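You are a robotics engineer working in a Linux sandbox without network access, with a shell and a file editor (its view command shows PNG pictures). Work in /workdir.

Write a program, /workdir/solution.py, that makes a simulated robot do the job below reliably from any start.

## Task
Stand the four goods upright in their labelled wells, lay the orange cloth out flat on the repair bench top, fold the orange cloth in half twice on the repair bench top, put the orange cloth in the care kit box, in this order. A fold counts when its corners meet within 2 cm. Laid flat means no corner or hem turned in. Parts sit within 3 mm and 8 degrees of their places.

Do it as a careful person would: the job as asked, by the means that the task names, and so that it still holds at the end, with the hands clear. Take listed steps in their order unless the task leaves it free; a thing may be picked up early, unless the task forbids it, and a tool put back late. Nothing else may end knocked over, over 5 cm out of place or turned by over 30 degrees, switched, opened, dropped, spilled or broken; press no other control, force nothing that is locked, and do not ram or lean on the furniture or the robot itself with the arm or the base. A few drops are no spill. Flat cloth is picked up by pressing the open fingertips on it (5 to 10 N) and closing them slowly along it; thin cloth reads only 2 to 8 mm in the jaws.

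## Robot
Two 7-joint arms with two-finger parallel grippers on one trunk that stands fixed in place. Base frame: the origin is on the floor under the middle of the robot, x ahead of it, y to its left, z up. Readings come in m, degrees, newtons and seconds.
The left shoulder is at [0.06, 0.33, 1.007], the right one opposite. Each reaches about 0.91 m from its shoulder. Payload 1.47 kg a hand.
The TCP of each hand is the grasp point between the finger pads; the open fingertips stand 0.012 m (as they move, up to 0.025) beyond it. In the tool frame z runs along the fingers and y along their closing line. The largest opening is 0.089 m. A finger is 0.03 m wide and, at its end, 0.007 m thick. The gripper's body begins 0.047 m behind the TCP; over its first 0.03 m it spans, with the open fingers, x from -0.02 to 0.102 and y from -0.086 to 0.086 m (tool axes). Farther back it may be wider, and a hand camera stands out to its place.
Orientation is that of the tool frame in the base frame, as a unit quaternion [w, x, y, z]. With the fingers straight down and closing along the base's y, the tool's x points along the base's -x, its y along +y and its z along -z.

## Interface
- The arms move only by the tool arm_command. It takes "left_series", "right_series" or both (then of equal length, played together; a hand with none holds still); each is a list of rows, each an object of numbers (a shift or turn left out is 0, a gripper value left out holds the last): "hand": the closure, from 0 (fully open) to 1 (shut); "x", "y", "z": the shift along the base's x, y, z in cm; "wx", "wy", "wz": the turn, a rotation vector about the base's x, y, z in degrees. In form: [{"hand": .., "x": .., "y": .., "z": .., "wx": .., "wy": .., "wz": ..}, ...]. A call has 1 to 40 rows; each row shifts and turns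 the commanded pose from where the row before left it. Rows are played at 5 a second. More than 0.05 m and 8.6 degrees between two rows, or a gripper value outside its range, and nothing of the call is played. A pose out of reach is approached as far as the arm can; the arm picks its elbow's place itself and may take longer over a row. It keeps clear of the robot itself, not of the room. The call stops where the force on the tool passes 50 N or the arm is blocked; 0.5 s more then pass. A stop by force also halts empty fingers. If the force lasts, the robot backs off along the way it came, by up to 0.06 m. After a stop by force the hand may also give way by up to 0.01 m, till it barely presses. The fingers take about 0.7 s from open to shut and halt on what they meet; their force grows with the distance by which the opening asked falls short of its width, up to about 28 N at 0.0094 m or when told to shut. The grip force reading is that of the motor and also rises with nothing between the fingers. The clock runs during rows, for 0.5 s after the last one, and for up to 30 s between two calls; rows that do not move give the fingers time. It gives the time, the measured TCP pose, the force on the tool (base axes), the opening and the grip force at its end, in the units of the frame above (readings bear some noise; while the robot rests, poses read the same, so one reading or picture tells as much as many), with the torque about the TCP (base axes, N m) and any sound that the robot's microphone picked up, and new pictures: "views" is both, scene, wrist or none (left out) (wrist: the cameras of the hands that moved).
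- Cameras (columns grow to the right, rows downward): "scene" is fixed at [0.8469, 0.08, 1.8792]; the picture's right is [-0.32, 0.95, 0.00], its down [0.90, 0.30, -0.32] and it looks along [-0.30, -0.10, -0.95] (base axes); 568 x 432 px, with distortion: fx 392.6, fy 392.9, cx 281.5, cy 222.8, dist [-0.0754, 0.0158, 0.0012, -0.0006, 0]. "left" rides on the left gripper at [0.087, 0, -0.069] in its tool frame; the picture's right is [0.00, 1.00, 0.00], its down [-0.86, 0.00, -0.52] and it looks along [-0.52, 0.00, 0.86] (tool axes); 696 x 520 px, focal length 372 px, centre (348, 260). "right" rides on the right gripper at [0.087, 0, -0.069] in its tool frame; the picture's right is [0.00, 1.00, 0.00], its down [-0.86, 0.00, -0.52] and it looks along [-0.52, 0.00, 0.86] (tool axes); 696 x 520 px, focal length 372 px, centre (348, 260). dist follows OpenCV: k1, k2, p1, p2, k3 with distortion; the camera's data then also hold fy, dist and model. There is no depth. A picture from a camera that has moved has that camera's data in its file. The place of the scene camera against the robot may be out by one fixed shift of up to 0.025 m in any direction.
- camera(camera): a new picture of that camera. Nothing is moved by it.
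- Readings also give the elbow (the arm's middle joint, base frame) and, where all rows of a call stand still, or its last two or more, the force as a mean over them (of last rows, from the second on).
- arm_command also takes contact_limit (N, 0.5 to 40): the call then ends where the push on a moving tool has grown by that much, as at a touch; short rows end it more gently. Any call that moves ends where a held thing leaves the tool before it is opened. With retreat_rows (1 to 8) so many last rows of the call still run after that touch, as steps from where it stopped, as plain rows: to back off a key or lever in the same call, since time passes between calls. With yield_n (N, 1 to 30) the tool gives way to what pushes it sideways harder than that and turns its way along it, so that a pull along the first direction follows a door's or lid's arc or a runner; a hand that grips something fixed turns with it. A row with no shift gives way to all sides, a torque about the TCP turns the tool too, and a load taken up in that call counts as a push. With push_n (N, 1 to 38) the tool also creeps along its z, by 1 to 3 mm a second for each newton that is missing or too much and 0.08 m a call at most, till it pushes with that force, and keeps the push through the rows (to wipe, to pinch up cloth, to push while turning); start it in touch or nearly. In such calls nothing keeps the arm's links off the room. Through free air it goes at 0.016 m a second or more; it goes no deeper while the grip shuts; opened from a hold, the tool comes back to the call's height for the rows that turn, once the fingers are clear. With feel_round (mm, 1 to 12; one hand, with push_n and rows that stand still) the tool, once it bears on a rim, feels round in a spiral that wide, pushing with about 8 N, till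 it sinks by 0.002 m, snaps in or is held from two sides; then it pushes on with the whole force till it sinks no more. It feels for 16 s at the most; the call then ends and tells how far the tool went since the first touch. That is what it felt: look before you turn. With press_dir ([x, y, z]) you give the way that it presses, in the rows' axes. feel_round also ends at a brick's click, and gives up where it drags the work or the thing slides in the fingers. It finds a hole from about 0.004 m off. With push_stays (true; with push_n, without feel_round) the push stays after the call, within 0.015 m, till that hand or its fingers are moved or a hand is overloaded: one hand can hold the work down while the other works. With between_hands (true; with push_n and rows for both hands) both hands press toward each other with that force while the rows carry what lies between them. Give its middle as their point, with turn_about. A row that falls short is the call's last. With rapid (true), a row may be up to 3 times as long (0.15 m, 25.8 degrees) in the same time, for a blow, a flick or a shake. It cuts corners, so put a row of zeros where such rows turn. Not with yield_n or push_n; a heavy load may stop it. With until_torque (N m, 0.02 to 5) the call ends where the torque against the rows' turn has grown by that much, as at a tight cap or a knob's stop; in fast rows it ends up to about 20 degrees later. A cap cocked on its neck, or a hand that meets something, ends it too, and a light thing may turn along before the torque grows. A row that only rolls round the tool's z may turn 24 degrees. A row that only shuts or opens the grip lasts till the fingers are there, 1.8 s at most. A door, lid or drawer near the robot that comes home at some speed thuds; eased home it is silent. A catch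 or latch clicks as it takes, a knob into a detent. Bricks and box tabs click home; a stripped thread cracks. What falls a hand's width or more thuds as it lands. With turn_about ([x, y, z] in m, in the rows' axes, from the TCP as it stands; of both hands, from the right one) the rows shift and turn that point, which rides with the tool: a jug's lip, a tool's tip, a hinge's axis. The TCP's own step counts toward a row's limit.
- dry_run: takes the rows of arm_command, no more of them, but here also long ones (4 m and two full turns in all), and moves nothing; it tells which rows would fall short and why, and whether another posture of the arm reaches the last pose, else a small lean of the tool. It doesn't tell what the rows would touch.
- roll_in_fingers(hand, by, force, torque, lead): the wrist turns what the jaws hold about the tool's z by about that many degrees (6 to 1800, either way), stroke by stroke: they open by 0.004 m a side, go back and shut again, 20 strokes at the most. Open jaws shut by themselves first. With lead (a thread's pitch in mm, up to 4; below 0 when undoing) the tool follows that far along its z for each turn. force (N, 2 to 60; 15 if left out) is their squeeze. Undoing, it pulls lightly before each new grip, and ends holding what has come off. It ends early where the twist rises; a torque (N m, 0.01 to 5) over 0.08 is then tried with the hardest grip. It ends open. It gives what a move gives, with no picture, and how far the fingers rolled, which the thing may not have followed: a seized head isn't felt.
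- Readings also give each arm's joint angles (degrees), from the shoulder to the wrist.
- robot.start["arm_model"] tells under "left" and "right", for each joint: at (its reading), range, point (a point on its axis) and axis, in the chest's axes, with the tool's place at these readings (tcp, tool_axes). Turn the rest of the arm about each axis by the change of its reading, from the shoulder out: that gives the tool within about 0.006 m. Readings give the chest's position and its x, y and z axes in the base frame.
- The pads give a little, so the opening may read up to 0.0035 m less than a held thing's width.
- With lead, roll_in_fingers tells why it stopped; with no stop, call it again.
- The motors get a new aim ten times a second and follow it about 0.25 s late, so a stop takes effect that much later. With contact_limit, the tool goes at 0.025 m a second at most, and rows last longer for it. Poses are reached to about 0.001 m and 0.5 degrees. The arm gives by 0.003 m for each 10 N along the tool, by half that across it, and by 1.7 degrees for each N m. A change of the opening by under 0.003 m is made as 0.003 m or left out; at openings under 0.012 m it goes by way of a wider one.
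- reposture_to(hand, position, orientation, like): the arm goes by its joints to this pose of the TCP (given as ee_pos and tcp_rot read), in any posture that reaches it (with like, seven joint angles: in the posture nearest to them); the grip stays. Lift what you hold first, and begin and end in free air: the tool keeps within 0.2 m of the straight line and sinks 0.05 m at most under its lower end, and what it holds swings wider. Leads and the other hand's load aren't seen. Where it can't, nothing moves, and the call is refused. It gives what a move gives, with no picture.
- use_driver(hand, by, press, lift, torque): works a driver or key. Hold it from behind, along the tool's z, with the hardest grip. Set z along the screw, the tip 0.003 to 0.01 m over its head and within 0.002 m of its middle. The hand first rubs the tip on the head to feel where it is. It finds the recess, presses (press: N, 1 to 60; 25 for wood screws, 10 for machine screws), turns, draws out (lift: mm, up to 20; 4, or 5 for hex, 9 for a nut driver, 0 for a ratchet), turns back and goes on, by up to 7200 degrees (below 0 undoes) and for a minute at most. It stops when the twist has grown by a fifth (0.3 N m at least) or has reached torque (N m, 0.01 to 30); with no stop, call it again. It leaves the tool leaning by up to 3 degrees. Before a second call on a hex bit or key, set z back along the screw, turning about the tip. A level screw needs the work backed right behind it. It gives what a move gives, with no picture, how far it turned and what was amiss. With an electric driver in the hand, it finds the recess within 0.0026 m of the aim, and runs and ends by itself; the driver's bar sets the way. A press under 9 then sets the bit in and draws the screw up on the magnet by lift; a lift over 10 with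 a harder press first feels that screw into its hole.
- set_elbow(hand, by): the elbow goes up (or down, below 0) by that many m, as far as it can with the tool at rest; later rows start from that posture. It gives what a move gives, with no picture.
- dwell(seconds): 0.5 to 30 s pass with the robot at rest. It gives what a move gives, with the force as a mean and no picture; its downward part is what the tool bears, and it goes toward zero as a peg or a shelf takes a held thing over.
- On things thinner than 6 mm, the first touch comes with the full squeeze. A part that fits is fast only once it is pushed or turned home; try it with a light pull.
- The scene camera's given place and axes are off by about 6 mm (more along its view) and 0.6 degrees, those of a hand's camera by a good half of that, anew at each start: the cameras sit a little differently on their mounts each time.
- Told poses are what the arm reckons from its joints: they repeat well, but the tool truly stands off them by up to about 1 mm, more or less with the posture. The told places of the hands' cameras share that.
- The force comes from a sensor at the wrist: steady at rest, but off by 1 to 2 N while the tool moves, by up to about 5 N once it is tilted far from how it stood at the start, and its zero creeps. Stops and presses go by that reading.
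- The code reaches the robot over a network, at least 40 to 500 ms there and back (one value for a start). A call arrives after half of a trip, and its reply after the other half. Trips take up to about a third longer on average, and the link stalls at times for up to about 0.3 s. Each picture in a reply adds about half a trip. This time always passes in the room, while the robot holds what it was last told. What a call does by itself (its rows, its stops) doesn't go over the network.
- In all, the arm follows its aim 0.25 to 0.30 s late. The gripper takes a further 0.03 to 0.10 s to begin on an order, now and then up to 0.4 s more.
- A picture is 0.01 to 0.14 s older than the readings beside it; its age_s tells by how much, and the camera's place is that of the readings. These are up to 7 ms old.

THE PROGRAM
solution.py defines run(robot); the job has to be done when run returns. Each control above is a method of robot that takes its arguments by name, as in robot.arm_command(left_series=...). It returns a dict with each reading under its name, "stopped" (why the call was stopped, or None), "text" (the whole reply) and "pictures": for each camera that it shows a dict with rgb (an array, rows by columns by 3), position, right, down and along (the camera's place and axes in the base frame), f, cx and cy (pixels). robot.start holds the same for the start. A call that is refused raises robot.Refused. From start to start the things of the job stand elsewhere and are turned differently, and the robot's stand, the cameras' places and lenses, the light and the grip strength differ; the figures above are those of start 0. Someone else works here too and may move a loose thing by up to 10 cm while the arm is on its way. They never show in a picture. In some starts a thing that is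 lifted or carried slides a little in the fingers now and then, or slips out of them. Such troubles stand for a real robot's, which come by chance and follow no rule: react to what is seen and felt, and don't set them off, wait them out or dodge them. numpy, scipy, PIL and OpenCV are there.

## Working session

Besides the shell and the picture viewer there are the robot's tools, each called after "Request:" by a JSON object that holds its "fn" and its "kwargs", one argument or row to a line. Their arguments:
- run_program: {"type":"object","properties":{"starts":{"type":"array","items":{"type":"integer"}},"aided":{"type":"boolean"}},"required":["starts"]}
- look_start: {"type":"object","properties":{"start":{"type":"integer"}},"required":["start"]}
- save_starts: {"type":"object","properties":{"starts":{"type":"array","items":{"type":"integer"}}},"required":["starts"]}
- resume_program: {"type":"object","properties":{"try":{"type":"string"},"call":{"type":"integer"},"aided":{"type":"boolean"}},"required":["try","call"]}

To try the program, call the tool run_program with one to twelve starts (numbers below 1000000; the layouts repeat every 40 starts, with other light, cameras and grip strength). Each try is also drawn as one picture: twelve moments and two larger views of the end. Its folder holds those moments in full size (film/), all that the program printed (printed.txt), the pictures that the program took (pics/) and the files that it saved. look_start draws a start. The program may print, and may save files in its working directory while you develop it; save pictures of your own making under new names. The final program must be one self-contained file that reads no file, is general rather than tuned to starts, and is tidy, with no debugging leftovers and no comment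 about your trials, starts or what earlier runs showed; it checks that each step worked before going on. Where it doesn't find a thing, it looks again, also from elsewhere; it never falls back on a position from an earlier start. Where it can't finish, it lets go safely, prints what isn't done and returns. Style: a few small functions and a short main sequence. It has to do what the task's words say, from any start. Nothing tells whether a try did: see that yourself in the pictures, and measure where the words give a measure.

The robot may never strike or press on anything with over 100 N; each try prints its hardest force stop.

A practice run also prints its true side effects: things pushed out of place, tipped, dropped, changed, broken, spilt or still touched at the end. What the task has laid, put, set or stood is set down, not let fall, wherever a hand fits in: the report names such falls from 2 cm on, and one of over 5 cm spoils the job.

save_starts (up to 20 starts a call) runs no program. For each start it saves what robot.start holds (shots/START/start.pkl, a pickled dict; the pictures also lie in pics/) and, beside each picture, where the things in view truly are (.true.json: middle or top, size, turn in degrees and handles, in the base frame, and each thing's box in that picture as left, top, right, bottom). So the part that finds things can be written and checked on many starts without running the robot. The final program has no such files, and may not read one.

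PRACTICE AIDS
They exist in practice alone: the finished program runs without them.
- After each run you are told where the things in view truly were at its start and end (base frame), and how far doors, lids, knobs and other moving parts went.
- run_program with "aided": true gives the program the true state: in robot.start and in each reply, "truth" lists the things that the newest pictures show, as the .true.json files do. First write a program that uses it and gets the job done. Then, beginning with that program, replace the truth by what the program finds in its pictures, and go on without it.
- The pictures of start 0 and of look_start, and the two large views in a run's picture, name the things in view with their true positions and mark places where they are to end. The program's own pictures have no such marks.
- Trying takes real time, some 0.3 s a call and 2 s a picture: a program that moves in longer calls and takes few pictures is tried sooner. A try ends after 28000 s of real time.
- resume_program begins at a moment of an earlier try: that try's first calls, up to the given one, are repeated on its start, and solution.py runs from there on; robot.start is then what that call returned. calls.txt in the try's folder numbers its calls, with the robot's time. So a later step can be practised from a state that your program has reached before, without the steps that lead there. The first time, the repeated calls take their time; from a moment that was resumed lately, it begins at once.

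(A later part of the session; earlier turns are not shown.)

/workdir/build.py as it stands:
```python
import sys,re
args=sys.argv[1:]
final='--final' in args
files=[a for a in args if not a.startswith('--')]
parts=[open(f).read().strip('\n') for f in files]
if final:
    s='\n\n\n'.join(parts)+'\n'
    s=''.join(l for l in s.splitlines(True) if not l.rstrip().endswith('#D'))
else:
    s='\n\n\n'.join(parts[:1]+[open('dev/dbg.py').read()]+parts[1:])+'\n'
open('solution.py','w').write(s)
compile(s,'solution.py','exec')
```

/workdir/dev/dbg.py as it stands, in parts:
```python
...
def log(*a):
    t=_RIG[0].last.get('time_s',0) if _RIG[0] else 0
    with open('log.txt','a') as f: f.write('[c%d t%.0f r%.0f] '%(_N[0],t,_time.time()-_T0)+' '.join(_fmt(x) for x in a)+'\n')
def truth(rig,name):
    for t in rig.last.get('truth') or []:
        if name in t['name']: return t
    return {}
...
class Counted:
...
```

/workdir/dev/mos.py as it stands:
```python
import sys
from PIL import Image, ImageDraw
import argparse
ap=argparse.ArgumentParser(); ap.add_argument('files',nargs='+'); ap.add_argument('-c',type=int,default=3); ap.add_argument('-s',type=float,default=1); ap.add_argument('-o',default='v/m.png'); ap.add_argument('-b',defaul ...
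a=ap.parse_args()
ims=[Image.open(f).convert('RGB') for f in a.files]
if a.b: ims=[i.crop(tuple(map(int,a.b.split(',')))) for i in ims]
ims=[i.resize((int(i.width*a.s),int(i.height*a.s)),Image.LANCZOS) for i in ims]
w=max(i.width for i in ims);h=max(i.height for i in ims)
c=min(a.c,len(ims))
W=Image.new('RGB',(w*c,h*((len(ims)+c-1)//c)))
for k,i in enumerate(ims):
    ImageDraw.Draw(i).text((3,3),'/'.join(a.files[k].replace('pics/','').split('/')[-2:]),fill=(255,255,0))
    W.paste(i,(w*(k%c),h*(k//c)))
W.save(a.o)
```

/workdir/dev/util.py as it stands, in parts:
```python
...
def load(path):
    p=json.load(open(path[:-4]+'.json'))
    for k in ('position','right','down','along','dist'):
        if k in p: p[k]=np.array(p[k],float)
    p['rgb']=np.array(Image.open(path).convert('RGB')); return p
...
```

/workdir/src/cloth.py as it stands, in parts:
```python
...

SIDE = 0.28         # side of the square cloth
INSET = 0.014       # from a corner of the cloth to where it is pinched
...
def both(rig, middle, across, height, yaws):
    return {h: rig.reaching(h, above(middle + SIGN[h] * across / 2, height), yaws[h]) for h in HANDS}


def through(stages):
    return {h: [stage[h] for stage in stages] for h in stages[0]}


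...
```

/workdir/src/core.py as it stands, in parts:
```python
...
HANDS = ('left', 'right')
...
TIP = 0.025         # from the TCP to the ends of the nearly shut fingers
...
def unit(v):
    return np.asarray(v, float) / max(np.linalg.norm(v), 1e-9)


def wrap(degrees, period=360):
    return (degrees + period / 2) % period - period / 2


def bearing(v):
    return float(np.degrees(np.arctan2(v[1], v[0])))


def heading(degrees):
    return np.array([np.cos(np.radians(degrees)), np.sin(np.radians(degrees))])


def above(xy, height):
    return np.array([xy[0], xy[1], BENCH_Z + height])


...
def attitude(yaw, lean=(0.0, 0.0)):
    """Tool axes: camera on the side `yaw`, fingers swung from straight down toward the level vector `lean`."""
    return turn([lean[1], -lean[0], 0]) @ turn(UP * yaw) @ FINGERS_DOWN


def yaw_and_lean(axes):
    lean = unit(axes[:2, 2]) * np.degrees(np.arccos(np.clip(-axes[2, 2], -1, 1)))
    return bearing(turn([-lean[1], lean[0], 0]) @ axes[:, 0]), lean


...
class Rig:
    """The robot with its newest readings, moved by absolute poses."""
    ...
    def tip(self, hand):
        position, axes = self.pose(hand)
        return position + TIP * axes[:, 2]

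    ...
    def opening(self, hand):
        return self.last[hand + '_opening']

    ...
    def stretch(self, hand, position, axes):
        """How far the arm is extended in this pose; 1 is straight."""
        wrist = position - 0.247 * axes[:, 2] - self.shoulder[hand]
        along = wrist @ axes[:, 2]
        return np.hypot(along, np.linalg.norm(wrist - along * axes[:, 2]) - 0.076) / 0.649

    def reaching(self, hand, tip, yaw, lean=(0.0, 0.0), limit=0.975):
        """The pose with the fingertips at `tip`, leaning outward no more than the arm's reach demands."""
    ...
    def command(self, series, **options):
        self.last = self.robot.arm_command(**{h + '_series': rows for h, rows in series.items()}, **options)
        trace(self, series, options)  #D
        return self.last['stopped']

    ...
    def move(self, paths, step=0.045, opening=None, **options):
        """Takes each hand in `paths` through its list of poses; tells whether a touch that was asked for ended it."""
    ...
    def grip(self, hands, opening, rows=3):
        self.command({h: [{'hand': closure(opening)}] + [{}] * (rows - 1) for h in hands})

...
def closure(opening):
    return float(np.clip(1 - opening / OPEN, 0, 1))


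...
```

View /workdir/v/m.png

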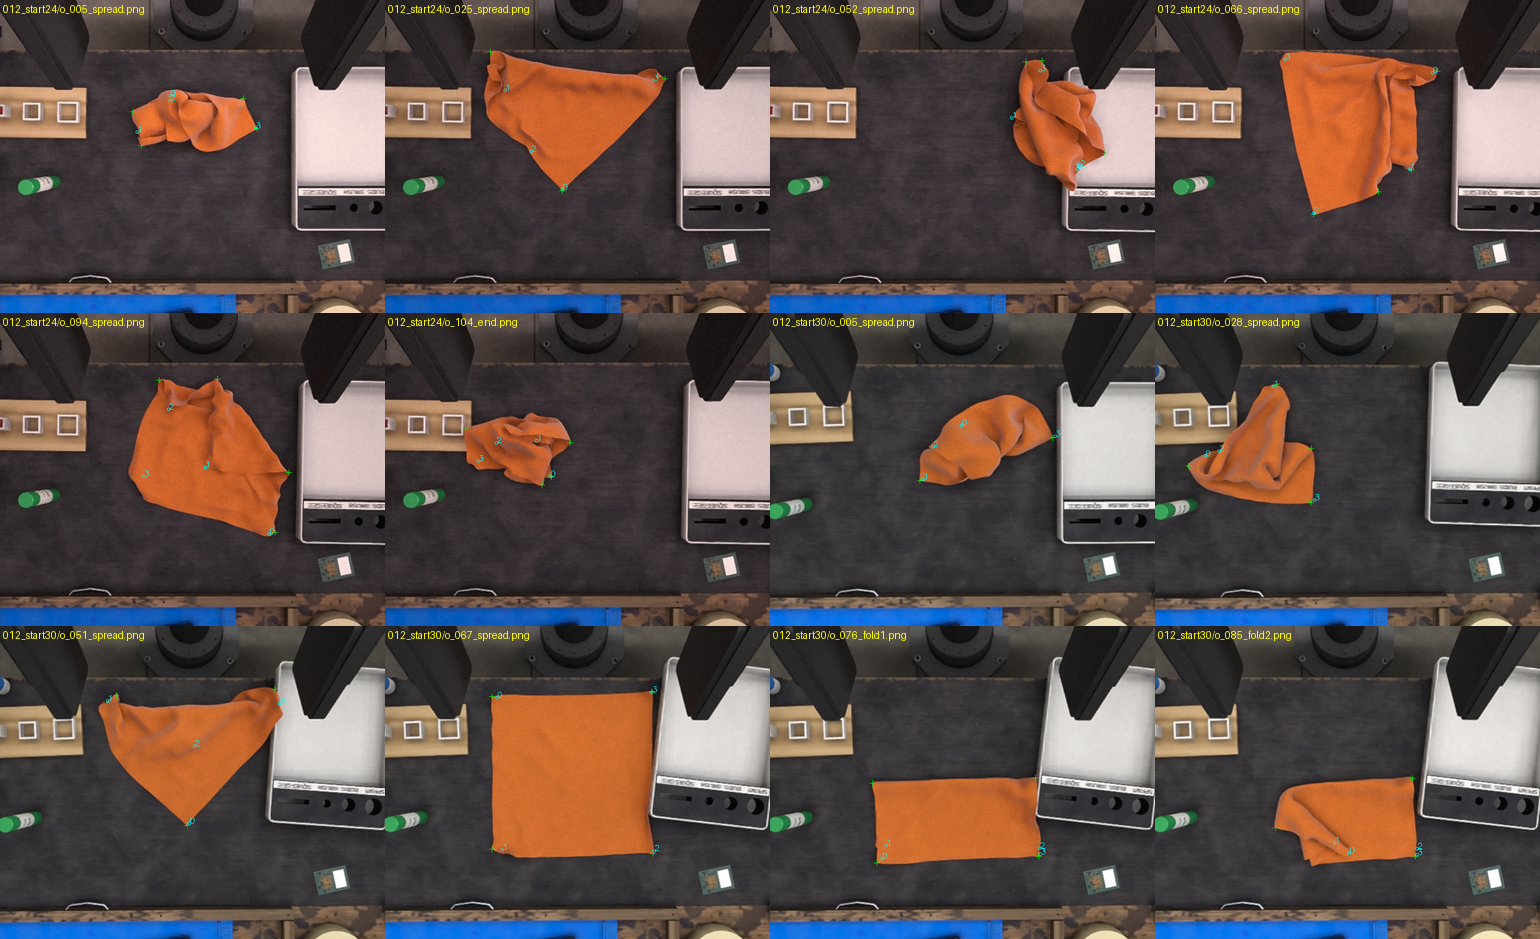

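View /workdir/start0/pics/000_scene.png

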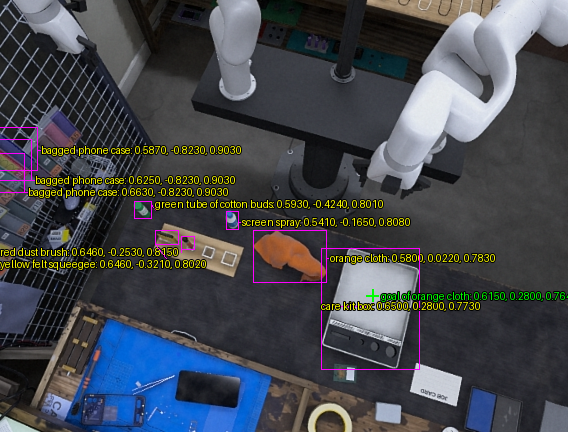

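```bash
cd /workdir && for s in 9 10 27 36; do echo == $s; grep -v 'flat?' runs/012_start$s/log.txt | cut -c1-170 | sed 's/0\.0, 0\.0/0/'; done; python dev/mos.py runs/012_start{9,10,27,36}/o_*.png -c 6 -s 0.42
```

```text
== 9
[c5 t11 r16] spread true [[0.513, 0.008, 0.761], [0.555, -0.096, 0.761], [0.508, -0.031, 0.78], [0.626, 0.09, 0.761]] open 0.2000 top 0.8210
[c8 t17 r45] pinch left [0.6148, 0.1124] -13.6223 [0] [0.6163, 0.1111, 0.7622] 0.0031 [0.3, 0.6, 5.0]
[c8 t17 r45] pinch right [0.5573, -0.082] 2.2427 [0] [0.5576, -0.081, 0.7614] 0.0024 [-1.0, -0.3, 6.1]
[c18 t33 r176] taut 0.3088 1.4500 [[0.682, 0.024, 0.872], [0.681, -0.152, 1.059], [0.631, 0.1, 0.947], [0.716, 0.11, 1.033]]
[c25 t53 r263] spread true [[0.732, 0.016, 0.761], [0.516, -0.134, 0.774], [0.575, 0.102, 0.761], [0.576, 0.094, 0.767]] open 0.4900 top 0.7880
[c28 t61 r285] pinch left [0.7187, 0.0164] 84.1685 [-1.3208, -12.9327] [0.7174, 0.0043, 0.7635] 0.0003 [-2.4, -0.1, 5.1]
[c28 t61 r285] pinch right [0.5205, -0.1388] -12.3560 [0] [0.5221, -0.138, 0.7621] 0.0024 [0.7, 0.8, 4.5]
[c33 t70 r330] pinch left [0.7148, 0.0168] 84.1685 [-1.016, -9.9483] [0.7141, 0.0052, 0.7627] 0.0017 [-2.3, -0.3, 5.1]
[c37 t79 r376] taut 0.2556 4.6500 [[0.7, 0.13, 1.062], [0.676, -0.123, 1.085], [0.726, -0.1, 0.807], [0.681, 0.158, 0.814]]
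[c44 t97 r437] spread true [[0.494, 0.139, 0.769], [0.489, -0.129, 0.761], [0.771, -0.137, 0.764], [0.768, 0.152, 0.762]] open 0.9300 top 0.7760
[c47 t106 r453] pinch left [0.7607, 0.1395] 136.2607 [2.89, -2.7655] [0.7643, 0.1321, 0.7616] 0.0017 [-1.5, -2.7, 4.9]
[c47 t106 r453] pinch right [0.7617, -0.1294] -132.4895 [3.3773, 3.687] [0.7656, -0.1229, 0.7614] 0.0017 [-0.7, 2.3, 4.6]
[c48 t110 r471] STOP stopped in row 18 (right hand): the held thing left the tool; the commanded pose is now the measured
[c48 t110 r471] trouble stopped in row 18 (right hand): the held thing left the tool; the commanded pose is now the measured one
[c54 t121 r501] spread true [[0.753, 0.161, 0.768], [0.635, 0.033, 0.761], [0.657, 0.119, 0.763], [0.575, 0.111, 0.772]] open 0.2200 top 0.8340
[c57 t129 r523] pinch left [0.5928, 0.124] 40.0811 [0] [0.5948, 0.1226, 0.7625] 0.0024 [-1.0, -0.1, 5.9]
[c57 t129 r523] pinch right [0.7433, 0.0831] 63.4730 [11.1655, 22.3681] [0.7488, 0.0945, 0.7684] 0.0024 [-0.8, -0.4, 4.8]
[c70 t147 r599] taut 0.3289 2.4500 [[0.665, 0.082, 0.875], [0.679, -0.169, 0.932], [0.635, -0.088, 0.972], [0.662, 0.165, 1.058]]
[c77 t162 r665] spread true [[0.725, 0.083, 0.761], [0.612, -0.166, 0.773], [0.577, -0.084, 0.761], [0.492, 0.144, 0.771]] open 0.6400 top 0.7850
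[c80 t170 r686] pinch left [0.5043, 0.1373] 43.5999 [0] [0.5054, 0.1358, 0.7613] 0.0024 [-1.1, -0.2, 6.7]
[c80 t170 r686] pinch right [0.714, 0.0748] -14.3419 [19.3767, -4.9542] [0.726, 0.0722, 0.7672] 0.0024 [-0.8, -1.1, 4.7]
[c84 t180 r756] taut 0.2467 3.8000 [[0.676, -0.118, 1.06], [0.639, -0.133, 0.817], [0.689, 0.138, 0.806], [0.68, 0.126, 1.07]]
[c88 t190 r817] Traceback (most recent call last):
  File "solution.py", line 523, in run
    o = flatten(rig, lane)
  File "solution.py", line 483, in flatten
    raise Trouble('the cloth does not lie flat')
<run_path>.Trouble: the cloth does not lie flat

[c91 t198 r828] end true [[0.455, -0.128, 0.76], [0.706, -0.158, 0.761], [0.774, 0.108, 0.761], [0.501, 0.133, 0.764]] open 0.9400 top 0.7740
== 10
[c5 t11 r15] spread true [[0.577, -0.013, 0.761], [0.651, -0.088, 0.761], [0.57, -0.046, 0.769], [0.63, 0.166, 0.762]] open 0.2700 top 0.8090
[c8 t21 r46] pinch left [0.6252, 0.1529] 156.6739 [0] [0.6263, 0.152, 0.7688] 0.0260 [-0.7, 0.8, 5.1]
[c8 t21 r46] pinch right [0.6452, -0.079] -144.7852 [0] [0.647, -0.0784, 0.7613] 0.0015 [-0.4, 0.0, 5.7]
[c9 t25 r72] STOP stopped in row 15 (right hand): the held thing left the tool; the commanded pose is now the measured
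[c9 t25 r72] trouble stopped in row 15 (right hand): the held thing left the tool; the commanded pose is now the measured one
[c15 t36 r89] spread true [[0.654, -0.167, 0.761], [0.725, -0.136, 0.761], [0.607, -0.139, 0.761], [0.615, 0.054, 0.764]] open 0.3000 top 0.8070
[c18 t42 r113] pinch left [0.6191, 0.0387] 4.2291 [0] [0.6198, 0.0366, 0.7606] 0.0025 [-0.4, -0.7, 5.7]
[c18 t42 r113] pinch right [0.6143, -0.127] -14.7706 [0] [0.6153, -0.1264, 0.7608] 0.0008 [-0.9, 0.2, 4.6]
[c23 t51 r167] pinch right [0.6153, -0.1232] -14.7706 [0] [0.6168, -0.122, 0.7612] 0.0076 [-0.2, 0.6, 5.9]
[c30 t61 r241] taut 0.2428 3.1000 [[0.692, 0.16, 0.825], [0.674, -0.108, 0.802], [0.68, -0.118, 1.067], [0.676, 0.12, 1.068]]
[c37 t76 r313] spread true [[0.782, 0.137, 0.761], [0.748, -0.149, 0.761], [0.478, -0.126, 0.768], [0.503, 0.127, 0.77]] open 0.9100 top 0.7780
[c40 t86 r332] pinch left [0.7731, 0.1278] 133.2206 [6.1633, -6.5585] [0.7803, 0.1182, 0.7627] 0.0015 [-1.3, -1.6, 4.4]
[c40 t86 r332] pinch right [0.743, -0.1413] -140.7245 [0] [0.7435, -0.1388, 0.7602] 0.0021 [-0.3, 2.2, 5.2]
[c51 t101 r395] taut 0.3976 0.0000 [[0.611, -0.227, 0.818], [0.684, -0.193, 1.056], [0.763, -0.253, 0.822], [0.642, -0.105, 0.771]]
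[c55 t115 r459] STOP stopped in row 4 (left hand): the held thing left the tool; the commanded pose is now the measured o
[c55 t115 r459] trouble stopped in row 4 (left hand): the held thing left the tool; the commanded pose is now the measured one
[c61 t125 r472] spread true [[0.654, -0.23, 0.775], [0.527, -0.115, 0.767], [0.742, -0.201, 0.761], [0.628, -0.096, 0.771]] open 0.3100 top 0.7980
[c64 t133 r492] pinch left [0.7035, -0.0838] -28.7934 [11.3927, -6.2615] [0.7138, -0.089, 0.7644] 0.0029 [0.4, -0.6, 4.2]
[c64 t133 r492] pinch right [0.5121, -0.1186] -94.9467 [0] [0.5126, -0.1183, 0.7606] 0.0029 [-0.6, -0.6, 5.6]
[c70 t142 r537] taut 0.2550 0.8000 [[0.645, 0.031, 0.938], [0.68, -0.125, 1.062], [0.711, -0.036, 0.862], [0.633, 0.088, 1.001]]
[c77 t158 r600] spread true [[0.619, 0.03, 0.761], [0.522, -0.147, 0.784], [0.734, -0.009, 0.769], [0.546, 0.094, 0.761]] open 0.5100 top 0.7890
[c80 t166 r627] pinch left [0.5859, 0.121] -0.5108 [0] [0.5862, 0.1207, 0.7741] 0.0000 [-0.2, 0.2, -0.5]
[c80 t166 r627] pinch right [0.724, -0.0097] -92.7938 [0.6336, 12.9845] [0.7252, 0.0015, 0.7629] 0.0021 [-1.3, -0.7, 4.4]
[c85 t174 r675] pinch left [0.5859, 0.117] -0.5108 [0] [0.5877, 0.1158, 0.7615] 0.0029 [1.4, -0.4, 3.8]
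[c89 t182 r742] taut 0.2008 3.0500 [[0.734, 0.154, 0.876], [0.669, -0.002, 0.819], [0.688, -0.107, 1.073], [0.706, 0.109, 1.05]]
[c93 t193 r819] Traceback (most recent call last):
  File "solution.py", line 523, in run
    o = flatten(rig, lane)
  File "solution.py", line 483, in flatten
    raise Trouble('the cloth does not lie flat')
<run_path>.Trouble: the cloth does not lie flat

[c96 t200 r831] end true [[0.695, 0.088, 0.792], [0.751, -0.018, 0.761], [0.496, -0.102, 0.761], [0.549, 0.102, 0.761]] open 0.6300 top 0.7940
== 27
[c5 t12 r17] spread true [[0.541, -0.011, 0.761], [0.627, -0.05, 0.761], [0.585, -0.044, 0.838], [0.583, 0.127, 0.761]] open 0.2000 top 0.8400
[c8 t21 r54] pinch left [0.5867, 0.1115] 16.2724 [0] [0.5885, 0.1101, 0.7617] 0.0012 [-0.9, 0.2, 6.0]
[c8 t21 r54] pinch right [0.634, -0.0198] -53.1038 [0] [0.6354, -0.0199, 0.7627] 0.0080 [-0.7, -0.3, 6.5]
[c25 t50 r242] taut 0.4003 0.1500 [[0.663, -0.189, 0.833], [0.722, -0.239, 0.976], [0.724, -0.223, 1.05], [0.641, -0.138, 0.845]]
[c32 t70 r337] spread true [[0.692, -0.201, 0.761], [0.582, -0.174, 0.775], [0.562, -0.16, 0.779], [0.678, -0.135, 0.761]] open 0.3600 top 0.8070
[c35 t79 r365] pinch left [0.5095, -0.0883] 42.4277 [0] [0.5101, -0.0892, 0.7636] 0.0024 [-0.2, 0.7, 5.6]
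[c35 t79 r365] pinch right [0.6851, -0.1538] -101.5330 [0] [0.6851, -0.1534, 0.7615] 0.0092 [-0.7, 0.3, 4.7]
[c41 t94 r448] taut 0.2478 1.0500 [[0.681, -0.082, 0.835], [0.665, 0.171, 0.894], [0.631, 0.145, 1.019], [0.674, -0.104, 1.06]]
[c48 t115 r515] spread true [[0.754, -0.079, 0.761], [0.651, 0.176, 0.774], [0.473, 0.144, 0.761], [0.504, -0.096, 0.768]] open 0.7500 top 0.7850
[c51 t126 r536] pinch left [0.6755, 0.1522] 129.6765 [0] [0.6763, 0.1512, 0.7689] 0.0256 [0.2, -0.4, 4.8]
[c51 t126 r536] pinch right [0.7419, -0.0731] -120.9719 [2.5731, 4.2871] [0.7456, -0.0676, 0.7621] 0.0012 [-0.7, 0.2, 4.7]
[c64 t149 r573] taut 0.4026 0.1500 [[0.762, -0.084, 0.761], [0.666, 0.147, 0.797], [0.478, 0.141, 0.761], [0.512, -0.099, 0.767]]
[c71 t167 r617] spread true [[0.762, -0.084, 0.761], [0.658, 0.13, 0.797], [0.478, 0.141, 0.761], [0.502, -0.109, 0.778]] open 0.7600 top 0.7970
[c74 t178 r644] pinch left [0.6861, 0.1362] 140.4540 [0] [0.6866, 0.1343, 0.7702] 0.0276 [0.6, -2.7, 4.8]
[c74 t178 r644] pinch right [0.7505, -0.0779] -119.3795 [3.9247, 6.9711] [0.7547, -0.069, 0.7626] 0.0016 [-0.8, 0.0, 4.4]
[c79 t189 r706] taut 0.2531 4.0500 [[0.685, -0.127, 1.061], [0.682, 0.15, 1.069], [0.693, 0.133, 0.786], [0.661, -0.124, 0.817]]
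[c86 t206 r771] spread true [[0.507, -0.131, 0.773], [0.52, 0.15, 0.77], [0.806, 0.131, 0.761], [0.761, -0.13, 0.761]] open 0.9600 top 0.7730
[c89 t215 r794] STOP stopped in row 7 (left hand): the held thing left the tool; the commanded pose is now the measured o
[c89 t215 r794] pinch left [0.5224, 0.1402] 41.5834 [0] [0.5234, 0.1382, 0.7693] 0.0256 [0.3, 0.0, 1.6]
[c89 t215 r794] pinch right [0.5127, -0.1306] -46.5188 [0] [0.5142, -0.1299, 0.7608] 0.0016 [-0.1, 0.0, 1.0]
[c90 t216 r801] STOP stopped in row 3 (left hand): the held thing left the tool; the commanded pose is now the measured o
[c90 t216 r801] ^^^^^^^
  File "solution.py", line 494, in fold
    rig.move(paths, step=0.02)
    ~~~~~~~~^^^^^^^^^^^^^^^^^^
  File "solution.py", line 197, in move
    raise Trouble(stopped)
<run_path>.Trouble: stopped in row 3 (left hand): the held thing left the tool; the commanded pose is now the measured one

[c93 t222 r838] end true [[0.529, -0.3, 1.05], [0.442, -0.351, 0.784], [0.58, -0.111, 0.761], [0.57, -0.337, 0.807]] open 0.3000 top 1.0500
== 36
[c5 t11 r14] spread true [[0.523, -0.067, 0.761], [0.587, -0.156, 0.761], [0.513, -0.106, 0.768], [0.575, 0.054, 0.761]] open 0.2200 top 0.8150
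[c8 t20 r51] pinch left [0.5751, 0.0612] 128.8992 [0] [0.5756, 0.0602, 0.7603] 0.0023 [-1.2, 0.1, 4.5]
[c8 t20 r51] pinch right [0.5845, -0.1369] 9.5033 [0] [0.5852, -0.1366, 0.7635] 0.0027 [-0.7, -0.2, 5.1]
[c12 t29 r134] taut 0.2173 0.7500 [[0.721, -0.153, 0.919], [0.708, -0.134, 1.051], [0.661, -0.033, 0.909], [0.669, 0.048, 1.058]]
[c19 t49 r251] spread true [[0.66, -0.114, 0.761], [0.533, -0.092, 0.796], [0.624, -0.013, 0.761], [0.525, 0.11, 0.761]] open 0.4300 top 0.7960
[c22 t58 r277] pinch left [0.6107, -0.0134] 112.2486 [0] [0.6107, -0.0155, 0.7607] 0.0000 [-0.5, -1.4, 3.7]
[c22 t58 r277] pinch right [0.5775, -0.127] -7.3213 [0] [0.578, -0.1252, 0.7603] 0.0023 [0.6, 2.1, 6.6]
[c27 t66 r328] pinch left [0.607, -0.0149] 112.2486 [0] [0.6078, -0.0174, 0.7611] 0.0057 [-1.7, -1.2, 5.1]
[c30 t75 r378] taut 0.1209 1.1000 [[0.704, -0.078, 1.057], [0.669, -0.179, 0.914], [0.705, -0.005, 0.761], [0.719, 0.031, 0.949]]
[c37 t94 r442] spread true [[0.538, -0.07, 0.768], [0.621, -0.145, 0.761], [0.82, -0.001, 0.761], [0.647, 0.042, 0.781]] open 0.6600 top 0.7880
[c40 t103 r460] pinch left [0.6348, 0.0651] -25.7020 [0] [0.6357, 0.0637, 0.761] 0.0032 [-2.0, -0.4, 4.7]
[c40 t103 r460] pinch right [0.5064, -0.0142] -109.8683 [0] [0.5076, -0.0137, 0.7606] 0.0092 [0.4, -1.0, 6.2]
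[c43 t109 r488] taut 0.1547 1.3500 [[0.718, -0.105, 1.011], [0.685, -0.171, 0.787], [0.693, 0.066, 0.799], [0.692, 0.044, 1.076]]
[c50 t126 r534] spread true [[0.579, -0.172, 0.761], [0.773, -0.208, 0.764], [0.764, 0.077, 0.761], [0.491, 0.054, 0.773]] open 0.9000 top 0.7880
[c53 t135 r550] pinch left [0.7563, 0.0678] 137.5210 [6.6377, -6.0779] [0.7638, 0.0599, 0.7627] 0.0017 [-1.1, -1.8, 3.8]
[c53 t135 r550] pinch right [0.7619, -0.1963] -132.5934 [0.6768, 0.7362] [0.7629, -0.1924, 0.7604] 0.0021 [-1.0, 2.8, 4.9]
[c65 t152 r621] taut 0.4031 0.0500 [[0.648, -0.295, 0.823], [0.68, -0.249, 1.071], [0.644, -0.292, 0.819], [0.639, -0.158, 0.773]]
[c72 t168 r693] spread true [[0.697, -0.276, 0.763], [0.493, -0.19, 0.769], [0.696, -0.247, 0.761], [0.625, -0.152, 0.769]] open 0.4100 top 0.8040
[c75 t176 r718] pinch left [0.6812, -0.1174] -8.7475 [14.8255, -2.2812] [0.6927, -0.1208, 0.764] 0.0032 [-1.1, -0.4, 4.2]
[c75 t176 r718] pinch right [0.5155, -0.1628] -8.9099 [0] [0.5173, -0.1627, 0.7604] 0.0021 [0.4, -0.1, 5.2]
[c85 t193 r835] taut 0.2983 2.5500 [[0.683, -0.035, 0.852], [0.675, -0.203, 1.025], [0.669, -0.02, 0.939], [0.652, 0.066, 1.004]]
[c89 t204 r904] Traceback (most recent call last):
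  File "solution.py", line 523, in run
    o = flatten(rig, lane)
  File "solution.py", line 483, in flatten
    raise Trouble('the cloth does not lie flat')
<run_path>.Trouble: the cloth does not lie flat

[c92 t211 r914] end true [[0.707, -0.044, 0.76], [0.519, -0.194, 0.769], [0.619, -0.01, 0.761], [0.537, 0.024, 0.764]] open 0.5300 top 0.7870
```

View /workdir/v/m.png

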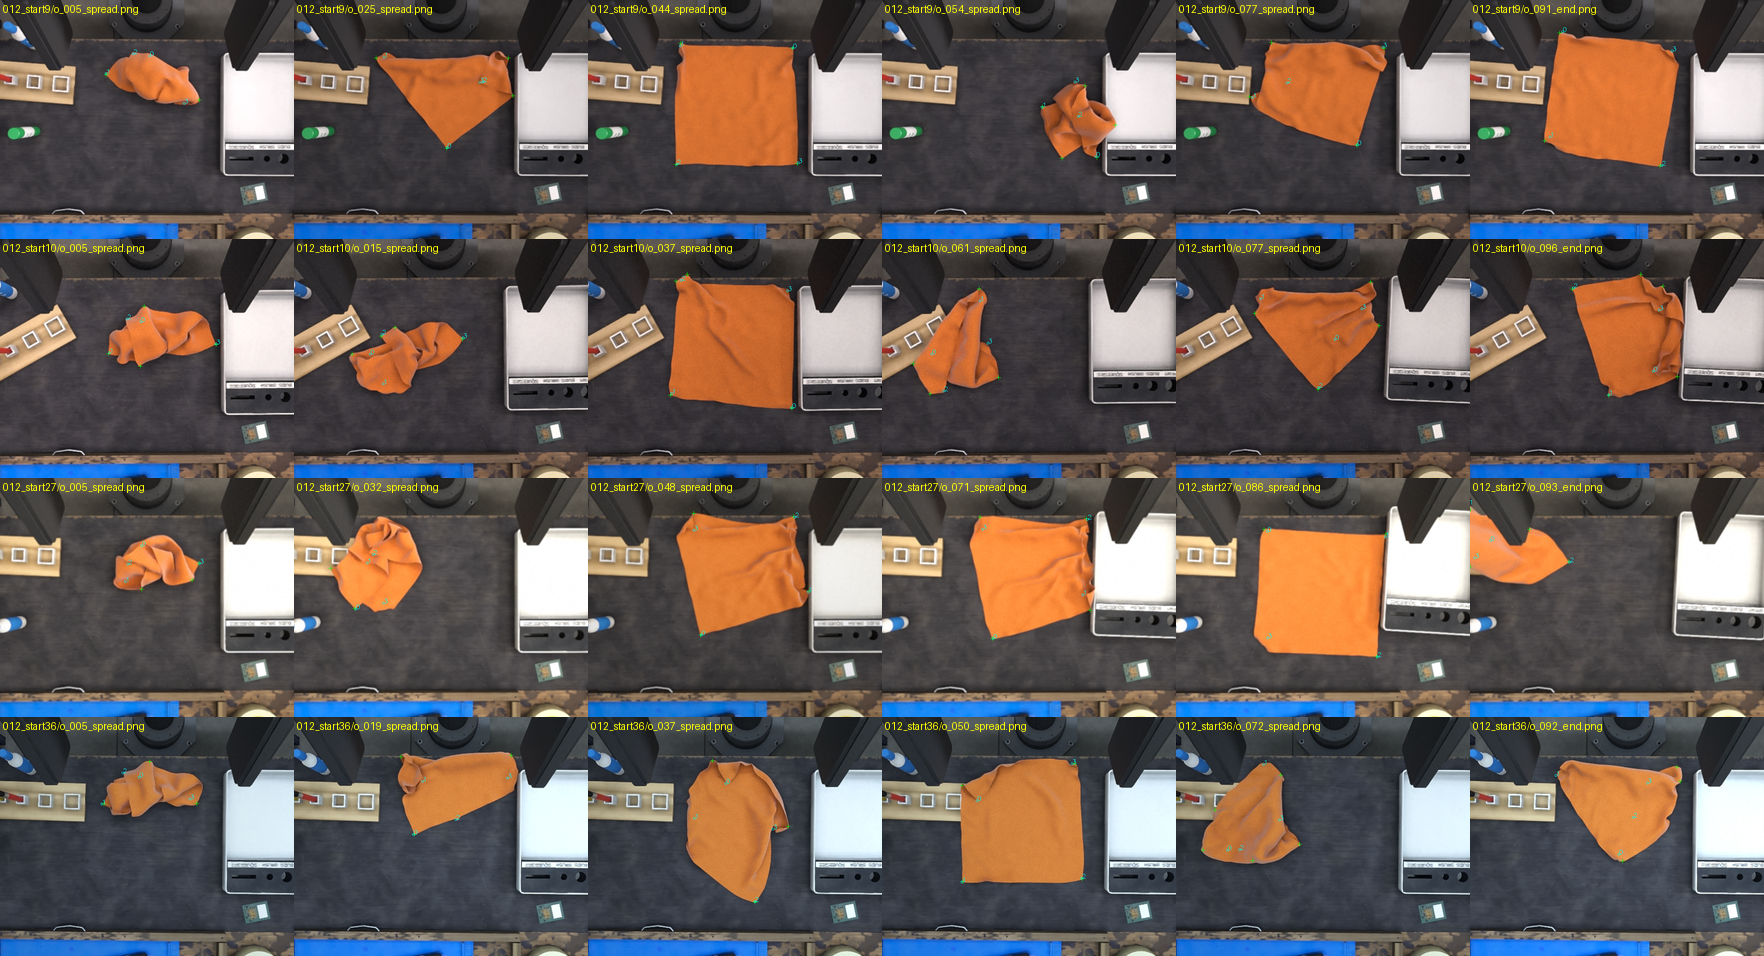

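```bash
cd /workdir && cat dev/t2.py; for r in 010 011; do echo == $r; cut -c1-200 runs/${r}_start10/log.txt | head -24; done; ls runs/012_start30/pics runs/012_start30/film; python - <<'E'
import pickle
s=pickle.load(open('shots/0/start.pkl','rb'))
print(s['arm_model']['left']['range'])
import json
for t in json.load(open('shots/0/pics/000_scene.true.json')): 
    if 'phone case' not in t['name']: print(t)
E
```

```text
def corners(rig): return np.array(truth(rig,'cloth')['own_corners'])
def pinch2(rig, spots, width, n=4, lean=0, force=7, tiny=0.0):
    P={}
    for hand,(xy,yaw) in spots.items():
        p, a = rig.reaching(hand, above(xy, 0.006), yaw, lean*heading(yaw), limit=0.985)
        p = p + UP * 0.015 * abs(a[2, 0])
        P[hand]=[(p + 0.04*UP, a), (p, a)]
    rig.move(P, opening=width, step=0.035)
    t=rig.last['time_s']
    rig.command({h: [{}] * 2 + [{'hand': closure(w), 'wz': tiny} for w in np.linspace(width, 0, n+1)[1:]] for h in spots}, push_n=force)
    return rig.last['time_s']-t

def run(robot):
    rig = Rig(Counted(robot))
    yc = 0.0
    tests=[(90,0.015,0.04,1,0,0,7),(90,0.02,0.025,3,0,0.3,7),(0,0.03,0.025,3,0,0.3,7),(90,0.012,0.04,4,0,0.3,5),(45,0.022,0.02,2,0,0.3,7),(90,0.02,0.04,4,15,0.3,7),(90,0.02,0.015,1,0,0,7),(0,0.03,0.04,4,25,0.3,7)]
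    rig.move({'left':[rig.reaching('left',above((0.57,yc+0.14),0.1),0)],'right':[rig.reaching('right',above((0.57,yc-0.14),0.1),0)]})
    for i,(off,ins,w,n,lean,tiny,force) in enumerate(tests):
        C = corners(rig)
        inward=[unit((C.mean(0)-C[k])[:2]) for k in (0,1)]
        dt=pinch2(rig,{h:(C[k,:2]+ins*inward[k],bearing(inward[k])+SIGN[h]*off) for k,h in enumerate(HANDS)},w,n,lean,force,tiny)
        C1=corners(rig); P={h:rig.pose(h) for h in HANDS}; info={h:(rig.tip(h)[2],rig.opening(h),rig.force(h)[2]) for h in HANDS}
        try:
            rig.move({h:[(P[h][0]+[0.02,0,0.06],P[h][1])] for h in HANDS},step=0.03,views='wrist')
        except Trouble: pass
        C2=corners(rig); T={h:rig.tip(h) for h in HANDS}
        rig.move({h:[(P[h][0]+[0,0,0.004],P[h][1])] for h in HANDS},step=0.03)
        if i%2: rig.command({h: [{}] + [{'hand': closure(v), 'wz':0.3} for v in (0.015,0.03,0.045)] for h in HANDS}, push_n=3)
        let_go(rig,HANDS)
        C3=corners(rig)
        log('TEST',str(tests[i]),'dt',dt,'open',truth(rig,'cloth')['lies_open'])
        for k,h in enumerate(HANDS): log('   ',info[h],'shift',C1[k]-C[k],'lifted',np.round(C2[k]-T[h],3),'after',C3[k]-np.r_[C[k,:2],0.761])
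        if i in (3,7):
            rig.move({'left': [rest_pose(rig, 'left')]})
            c = cloth_outline(rig, 'right', np.array([0.64, yc]))
            snap('flat', rig.plan, [k.point for k in corners_of(c)], [], rig)
            rig.move({'left':[rig.reaching('left',above((0.57,yc+0.14),0.1),0)],'right':[rig.reaching('right',above((0.57,yc-0.14),0.1),0)]})
== 010
[c5 t105 r26] pinch left [0.6717, 0.0736] 53.8467 0.0350 4 0 -> [0.673, 0.0739, 0.7611] 0.0021 [-1.8, 0.4, 7.6] dt 2.9000
[c7 t115 r61] pinch right [0.6227, -0.0507] -89.3074 0.0350 4 0 -> [0.6242, -0.0501, 0.7604] 0.0000 [-1.0, -0.2, 7.4] dt 7.9000
[c9 t119 r84] pinch right [0.6184, -0.0465] -89.3074 0.0350 4 0 -> [0.6186, -0.045, 0.7631] 0.0047 [-0.2, 1.3, 7.0] dt 3.1000
[c11 t124 r109] hang3 0.1150 [0.1, -0.1, -0.8] [-0.5, 0.1, 0.2] [[0.577, 0.124, 0.857], [0.567, -0.154, 0.899], [0.607, -0.13, 1.113], [0.58, 0.146, 1.111]]
[c12 t125 r113] hang3 0.1250 [0.2, -4.4, -0.4] [-0.4, 4.5, 0.2] [[0.577, 0.12, 0.859], [0.567, -0.156, 0.899], [0.604, -0.13, 1.119], [0.579, 0.153, 1.111]]
[c19 t144 r166] flat true [[0.581, 0.137, 0.773], [0.592, -0.147, 0.769], [0.826, -0.128, 0.761], [0.791, 0.157, 0.776]] open 0.7800 top 0.7890
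== 011
[c7 t158 r200] TEST (90, 0.015, 0.04, 1, 0, 0, 7) dt 2.0000 open 0.7900
[c7 t158 r200]     [0.7609, 0.0015, 8.2] shift [0.014, -0.01, 0.001] lifted [0.003, 0.003, 0.012] after [-0.004, -0.002, 0.011]
[c7 t158 r200]     [0.7602, 0.0021, 7.7] shift [0.012, 0.013, 0.002] lifted [0.003, -0.001, 0.01] after [-0.004, 0.006, 0.009]
[c14 t170 r237] TEST (90, 0.02, 0.025, 3, 0, 0.3, 7) dt 1.7000 open 0.8000
[c14 t170 r237]     [0.7607, 0.0, 4.4] shift [0.005, -0.011, -0.012] lifted [-0.039, 0.01, -0.047] after [-0.01, 0.003, 0.009]
[c14 t170 r237]     [0.7604, 0.0051, 7.3] shift [0.005, 0.006, -0.01] lifted [-0.006, -0.008, -0.006] after [0.002, 0.001, 0.0]
[c20 t183 r276] TEST (0, 0.03, 0.025, 3, 0, 0.3, 7) dt 1.7000 open 0.7800
[c20 t183 r276]     [0.7612, 0.0021, 6.5] shift [-0.001, -0.002, 0.003] lifted [-0.023, 0.022, 0.012] after [-0.035, -0.061, 0.009]
[c20 t183 r276]     [0.7597, 0.0, 5.4] shift [0.001, 0.001, 0.0] lifted [-0.056, -0.01, -0.048] after [-0.007, 0.002, 0.096]
[c27 t197 r323] TEST (90, 0.012, 0.04, 4, 0, 0.3, 5) dt 1.8000 open 0.8500
[c27 t197 r323]     [0.7608, 0.0015, 5.8] shift [0.015, -0.001, -0.005] lifted [0.004, 0.006, 0.004] after [0.013, -0.001, 0.011]
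[c27 t197 r323]     [0.7603, 0.0021, 4.4] shift [0.0, -0.013, -0.096] lifted [0.001, -0.015, -0.026] after [0.001, -0.033, 0.006]
[c30 t202 r332] flat true [[0.545, 0.076, 0.772], [0.584, -0.171, 0.767], [0.84, -0.149, 0.761], [0.791, 0.13, 0.763]] open 0.8500 top 0.7820
[c37 t215 r373] TEST (45, 0.022, 0.02, 2, 0, 0.3, 7) dt 1.4000 open 0.9100
[c37 t215 r373]     [0.7608, 0.0, 7.2] shift [0.005, 0.005, -0.008] lifted [-0.041, 0.022, -0.05] after [-0.021, 0.002, 0.007]
[c37 t215 r373]     [0.7624, 0.0011, 0.4] shift [0.001, 0.003, 0.003] lifted [-0.015, -0.015, -0.001] after [-0.007, -0.021, 0.018]
[c44 t228 r415] TEST (90, 0.02, 0.04, 4, 15, 0.3, 7) dt 1.8000 open 0.9400
[c44 t228 r415]     [0.7635, 0.0008, 7.1] shift [0.019, -0.01, -0.004] lifted [-0.039, -0.004, -0.046] after [-0.016, 0.003, 0.007]
[c44 t228 r415]     [0.7701, 0.0025, 3.7] shift [0.007, 0.014, -0.013] lifted [-0.005, -0.003, -0.005] after [0.0, 0.003, 0.01]
[c50 t238 r456] TEST (90, 0.02, 0.015, 1, 0, 0, 7) dt 1.8000 open 0.8800
[c50 t238 r456]     [0.7607, 0.0, 7.2] shift [0.007, -0.006, -0.008] lifted [-0.039, -0.021, -0.046] after [0.005, -0.026, 0.01]
[c50 t238 r456]     [0.7728, 0.0021, 7.3] shift [0.005, 0.01, -0.004] lifted [-0.006, -0.007, -0.008] after [0.001, 0.002, 0.012]
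[c57 t253 r506] TEST (0, 0.03, 0.04, 4, 25, 0.3, 7) dt 1.8000 open 0.8600
[c57 t253 r506]     [0.7663, 0.0029, 4.9] shift [0.013, -0.01, 0.005] lifted [-0.017, 0.009, 0.007] after [-0.001, -0.008, 0.016]
runs/012_start30/film:
00_0s.png
01_17s.png
02_32s.png
03_46s.png
04_61s.png
05_75s.png
06_96s.png
07_115s.png
08_130s.png
09_152s.png
10_171s.png
11_184s.png

runs/012_start30/pics:
000_left.json
000_left.png
000_right.json
000_right.png
000_scene.json
000_scene.png
006_left.json
006_left.png
035_left.json
035_left.png
064_left.json
064_left.png
085_left.json
085_left.png
096_left.json
096_left.png
107_left.json
107_left.png
[[-175.0, 175.0], [-116.0, 118.0], [-175.0, 175.0], [-3.0, 181.0], [-175.0, 175.0], [-95.0, 178.0], [-175.0, 175.0]]Traceback (most recent call last):
  File "<stdin>", line 6, in <module>
TypeError: string indices must be integers, not 'str'
```

```bash
cd /workdir && sed -n 42,47p runs/012_start9/calls.txt | cut -c1-150; python - <<'E'
import json
d=json.load(open('shots/0/pics/000_scene.true.json'))
for k,v in d.items():
    if isinstance(v,list):
        for t in v:
            if 'phone case' not in t['name']: print(t)
    else: print(k,v)
E
python dev/mos.py runs/012_start30/pics/000_left.png runs/012_start30/pics/085_left.png $(ls runs/011_start10/pics/*_left.png | sed -n '2p;5p') -c 2
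```

```text
42 94.0 s arm_command
43 96.7 s arm_command
44 96.8 s camera
45 102.2 s arm_command
46 103.9 s arm_command
47 106.0 s arm_command
time_s 0.0
{'name': 'screen spray', 'centre': [0.541, -0.165, 0.808], 'size': [0.028, 0.028, 0.096], 'yaw': -173.0, 'tilt': 0, 'foot_top_z': [0.76, 0.856], 'box': [226, 211, 238, 229]}
{'name': 'green tube of cotton buds', 'centre': [0.593, -0.424, 0.801], 'size': [0.023, 0.023, 0.082], 'yaw': 177.0, 'tilt': 0, 'foot_top_z': [0.76, 0.842], 'box': [134, 201, 151, 218]}
{'name': 'red dust brush', 'centre': [0.646, -0.253, 0.815], 'size': [0.015, 0.015, 0.098], 'yaw': -89.0, 'tilt': 0, 'foot_top_z': [0.766, 0.864], 'box': [181, 236, 194, 249]}
{'name': 'yellow felt squeegee', 'centre': [0.646, -0.321, 0.802], 'size': [0.053, 0.007, 0.072], 'yaw': -89.0, 'tilt': 0, 'foot_top_z': [0.766, 0.838], 'box': [155, 230, 178, 244]}
{'name': 'orange cloth', 'centre': [0.58, 0.022, 0.783], 'corners': [[0.636, 0.104, 0.787], [0.593, 0.129, 0.788], [0.517, -0.04, 0.761], [0.585, -0.088, 0.761]], 'top_z': 0.826, 'own_corners': [[0.541, 0.015, 0.761], [0.585, -0.088, 0.761], [0.517, -0.04, 0.761], [0.646, 0.075, 0.768]], 'lies_open': 0.2, 'box': [253, 230, 326, 282]}
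{'name': 'repair bench top', 'top': [0.825, 0.26, 0.76], 'size': [1.46, 0.7], 'yaw': -90.0}
{'name': 'care kit box', 'top': [0.615, 0.28, 0.764], 'size': [0.198, 0.2], 'yaw': -90.0}
{'name': 'care kit box', 'centre': [0.65, 0.28, 0.773], 'size': [0.206, 0.28, 0.026], 'yaw': -90.0, 'tilt': 0, 'foot_top_z': [0.76, 0.786], 'box': [321, 248, 419, 369]}
```

View /workdir/v/m.png

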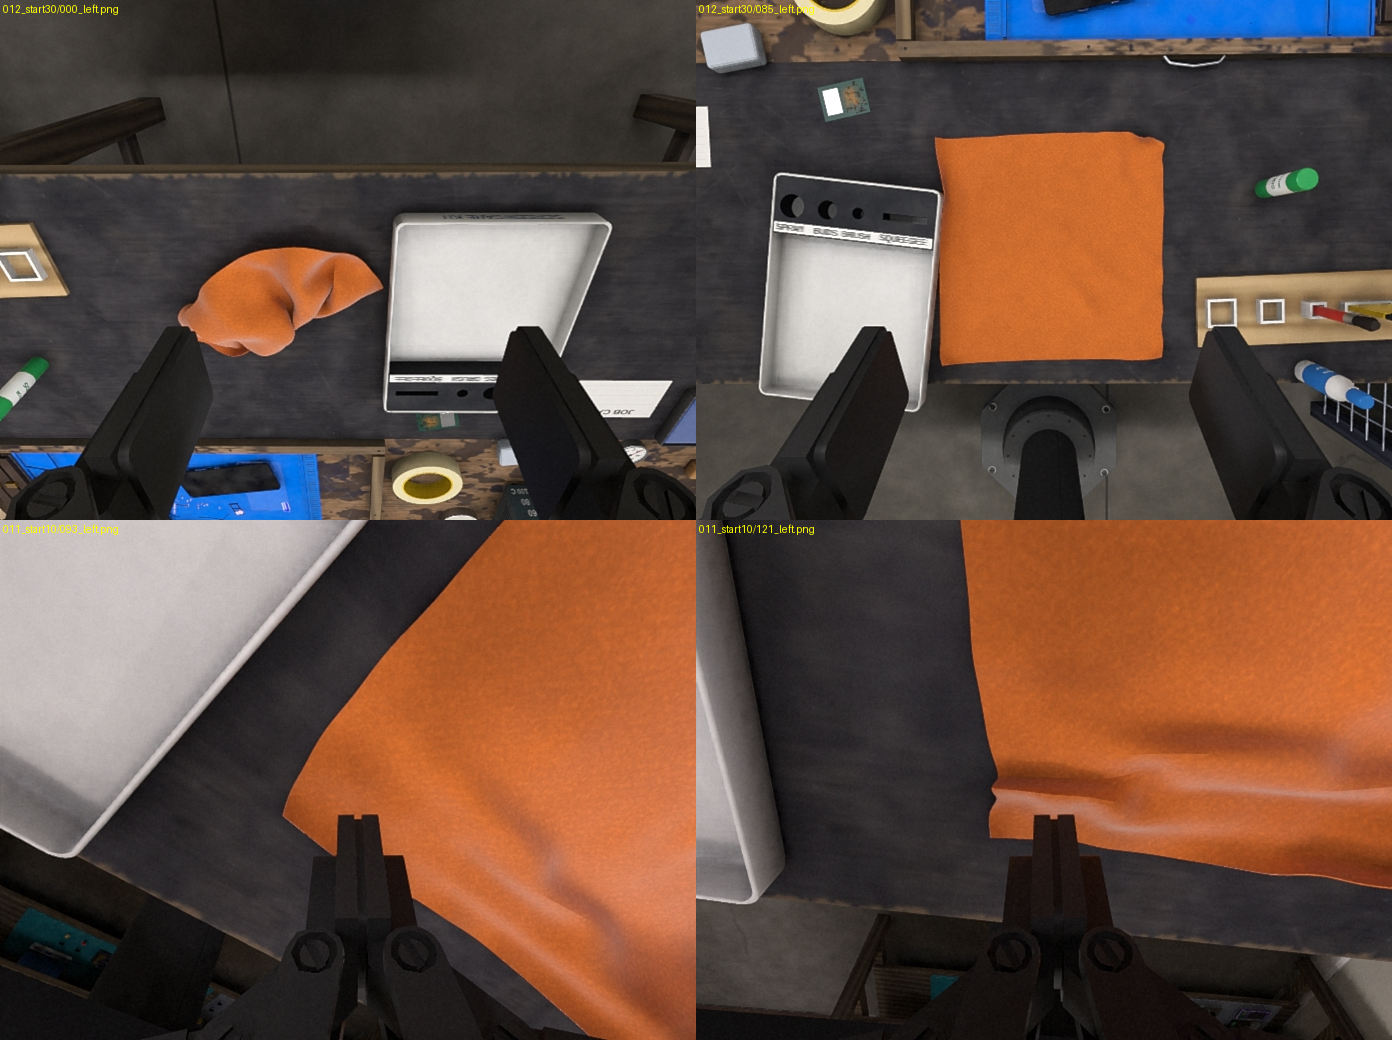

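```bash
cd /workdir && sed -i 's/^SIDE = 0.28 /SIDE = 0.29 /' src/cloth.py && cat > dev/t3.py <<'E'
def corners(rig): return np.array(truth(rig,'cloth')['own_corners'])
def run(robot):
    rig = Rig(Counted(robot))
    by = truth(rig,'care kit')['top'][1]
    rig.move({'left':[rig.reaching('left',above((0.65,by),0.1),0),rig.reaching('left',above((0.65,by),0.012),0)]},opening=0)
    rig.move({'left':[rig.reaching('left',above((0.65,by+0.22),0.012),0),rig.reaching('left',above((0.65,by+0.2),0.1),0)]},step=0.03)
    tests=[(0.05,0.02,6,4,0.015),(0.06,0.02,6,5,0.025),(0.06,0.026,6,5,0.015),(0.05,0.012,9,4,0.006),(0.07,0.02,6,8,0.02),(0.04,0.014,9,8,0.02),(0.05,0.018,9,8,0.03)]
    K={'left':0,'right':1}
    for i,(w,ins,force,n,hrel) in enumerate(tests):
        if i in (0,2,4): K={'left':3,'right':2}
        else: K={'left':0,'right':1}
        C=corners(rig)
        inward={h:unit((C.mean(0)-C[k])[:2]) for h,k in K.items()}
        spots={h:(C[k,:2]+ins*inward[h],wrap(bearing(inward[h])+90,180)) for h,k in K.items()}
        P={}
        for h,(xy,yaw) in spots.items():
            for lean in range(33):
                a=attitude(yaw,lean*heading(yaw)); p=above(xy,0.005+0.015*np.sin(np.radians(lean)))-TIP*a[:,2]
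                if rig.stretch(h,p,a)<0.985: break
            P[h]=(p,a,lean)
        rig.move({h:[rig.reaching(h,above(xy,0.06),yaw,yaw_and_lean(P[h][1])[1])] for h,(xy,yaw) in spots.items()},opening=w)
        rig.move({h:[P[h][:2]] for h in HANDS},step=0.025)
        rig.command({h:[{}]*3+[{'hand':closure(v),'wz':0.3*(-1)**k} for k,v in enumerate(np.linspace(w,0,n+1)[1:])] for h in HANDS},push_n=force,views='wrist')
        info={h:(rig.tip(h)[2],rig.opening(h),rig.force(h)[2]) for h in HANDS}
        C1=corners(rig); T={h:rig.tip(h) for h in HANDS}
        yaw={h:spots[h][1] for h in HANDS}
        mid=(T['left']+T['right'])[:2]/2; ac=unit((T['left']-T['right'])[:2]); g0=np.linalg.norm(T['left']-T['right'])
        back=unit(C.mean(0)[:2]-mid)*0.01
        pulls=[]
        try:
            for g in np.arange(-0.005,0.05,0.006):
                rig.move(through([both(rig,mid+back,ac*(g0+g),0.05,yaw)]),step=0.03)
                pulls.append(round((rig.force('right')[1]-rig.force('left')[1])/2,1))
                if pulls[-1]>7: break
        except Trouble as e: log('lost',str(e)[:40])
        C2=corners(rig); T2={h:rig.tip(h) for h in HANDS}; o2={h:rig.opening(h) for h in HANDS}
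        try: rig.move({h:[rig.reaching(h,above(spots[h][0],hrel),yaw[h])] for h in HANDS},step=0.03)
        except Trouble: pass
        rig.grip(HANDS,0.05)
        rig.move({h:[rig.reaching(h,above(spots[h][0]-0.02*heading(yaw[h]),0.05),yaw[h])] for h in HANDS},step=0.03,views='wrist')
        C3=corners(rig)
        log('TEST',str(tests[i]),'g0',g0,'pulls',str([float(p) for p in pulls]),'open',truth(rig,'cloth')['lies_open'])
        for h,k in K.items(): log('   ',P[h][2],info[h],'tip',np.round(1000*(C1[k]-T[h])),'tug',np.round(1000*(C2[k]-T2[h])),o2[h],'after',np.round(1000*(C3[k]-np.r_[C[k,:2],0.761])))
E
python build.py src/core.py src/cloth.py dev/t3.py
```

```text
(no output)
```

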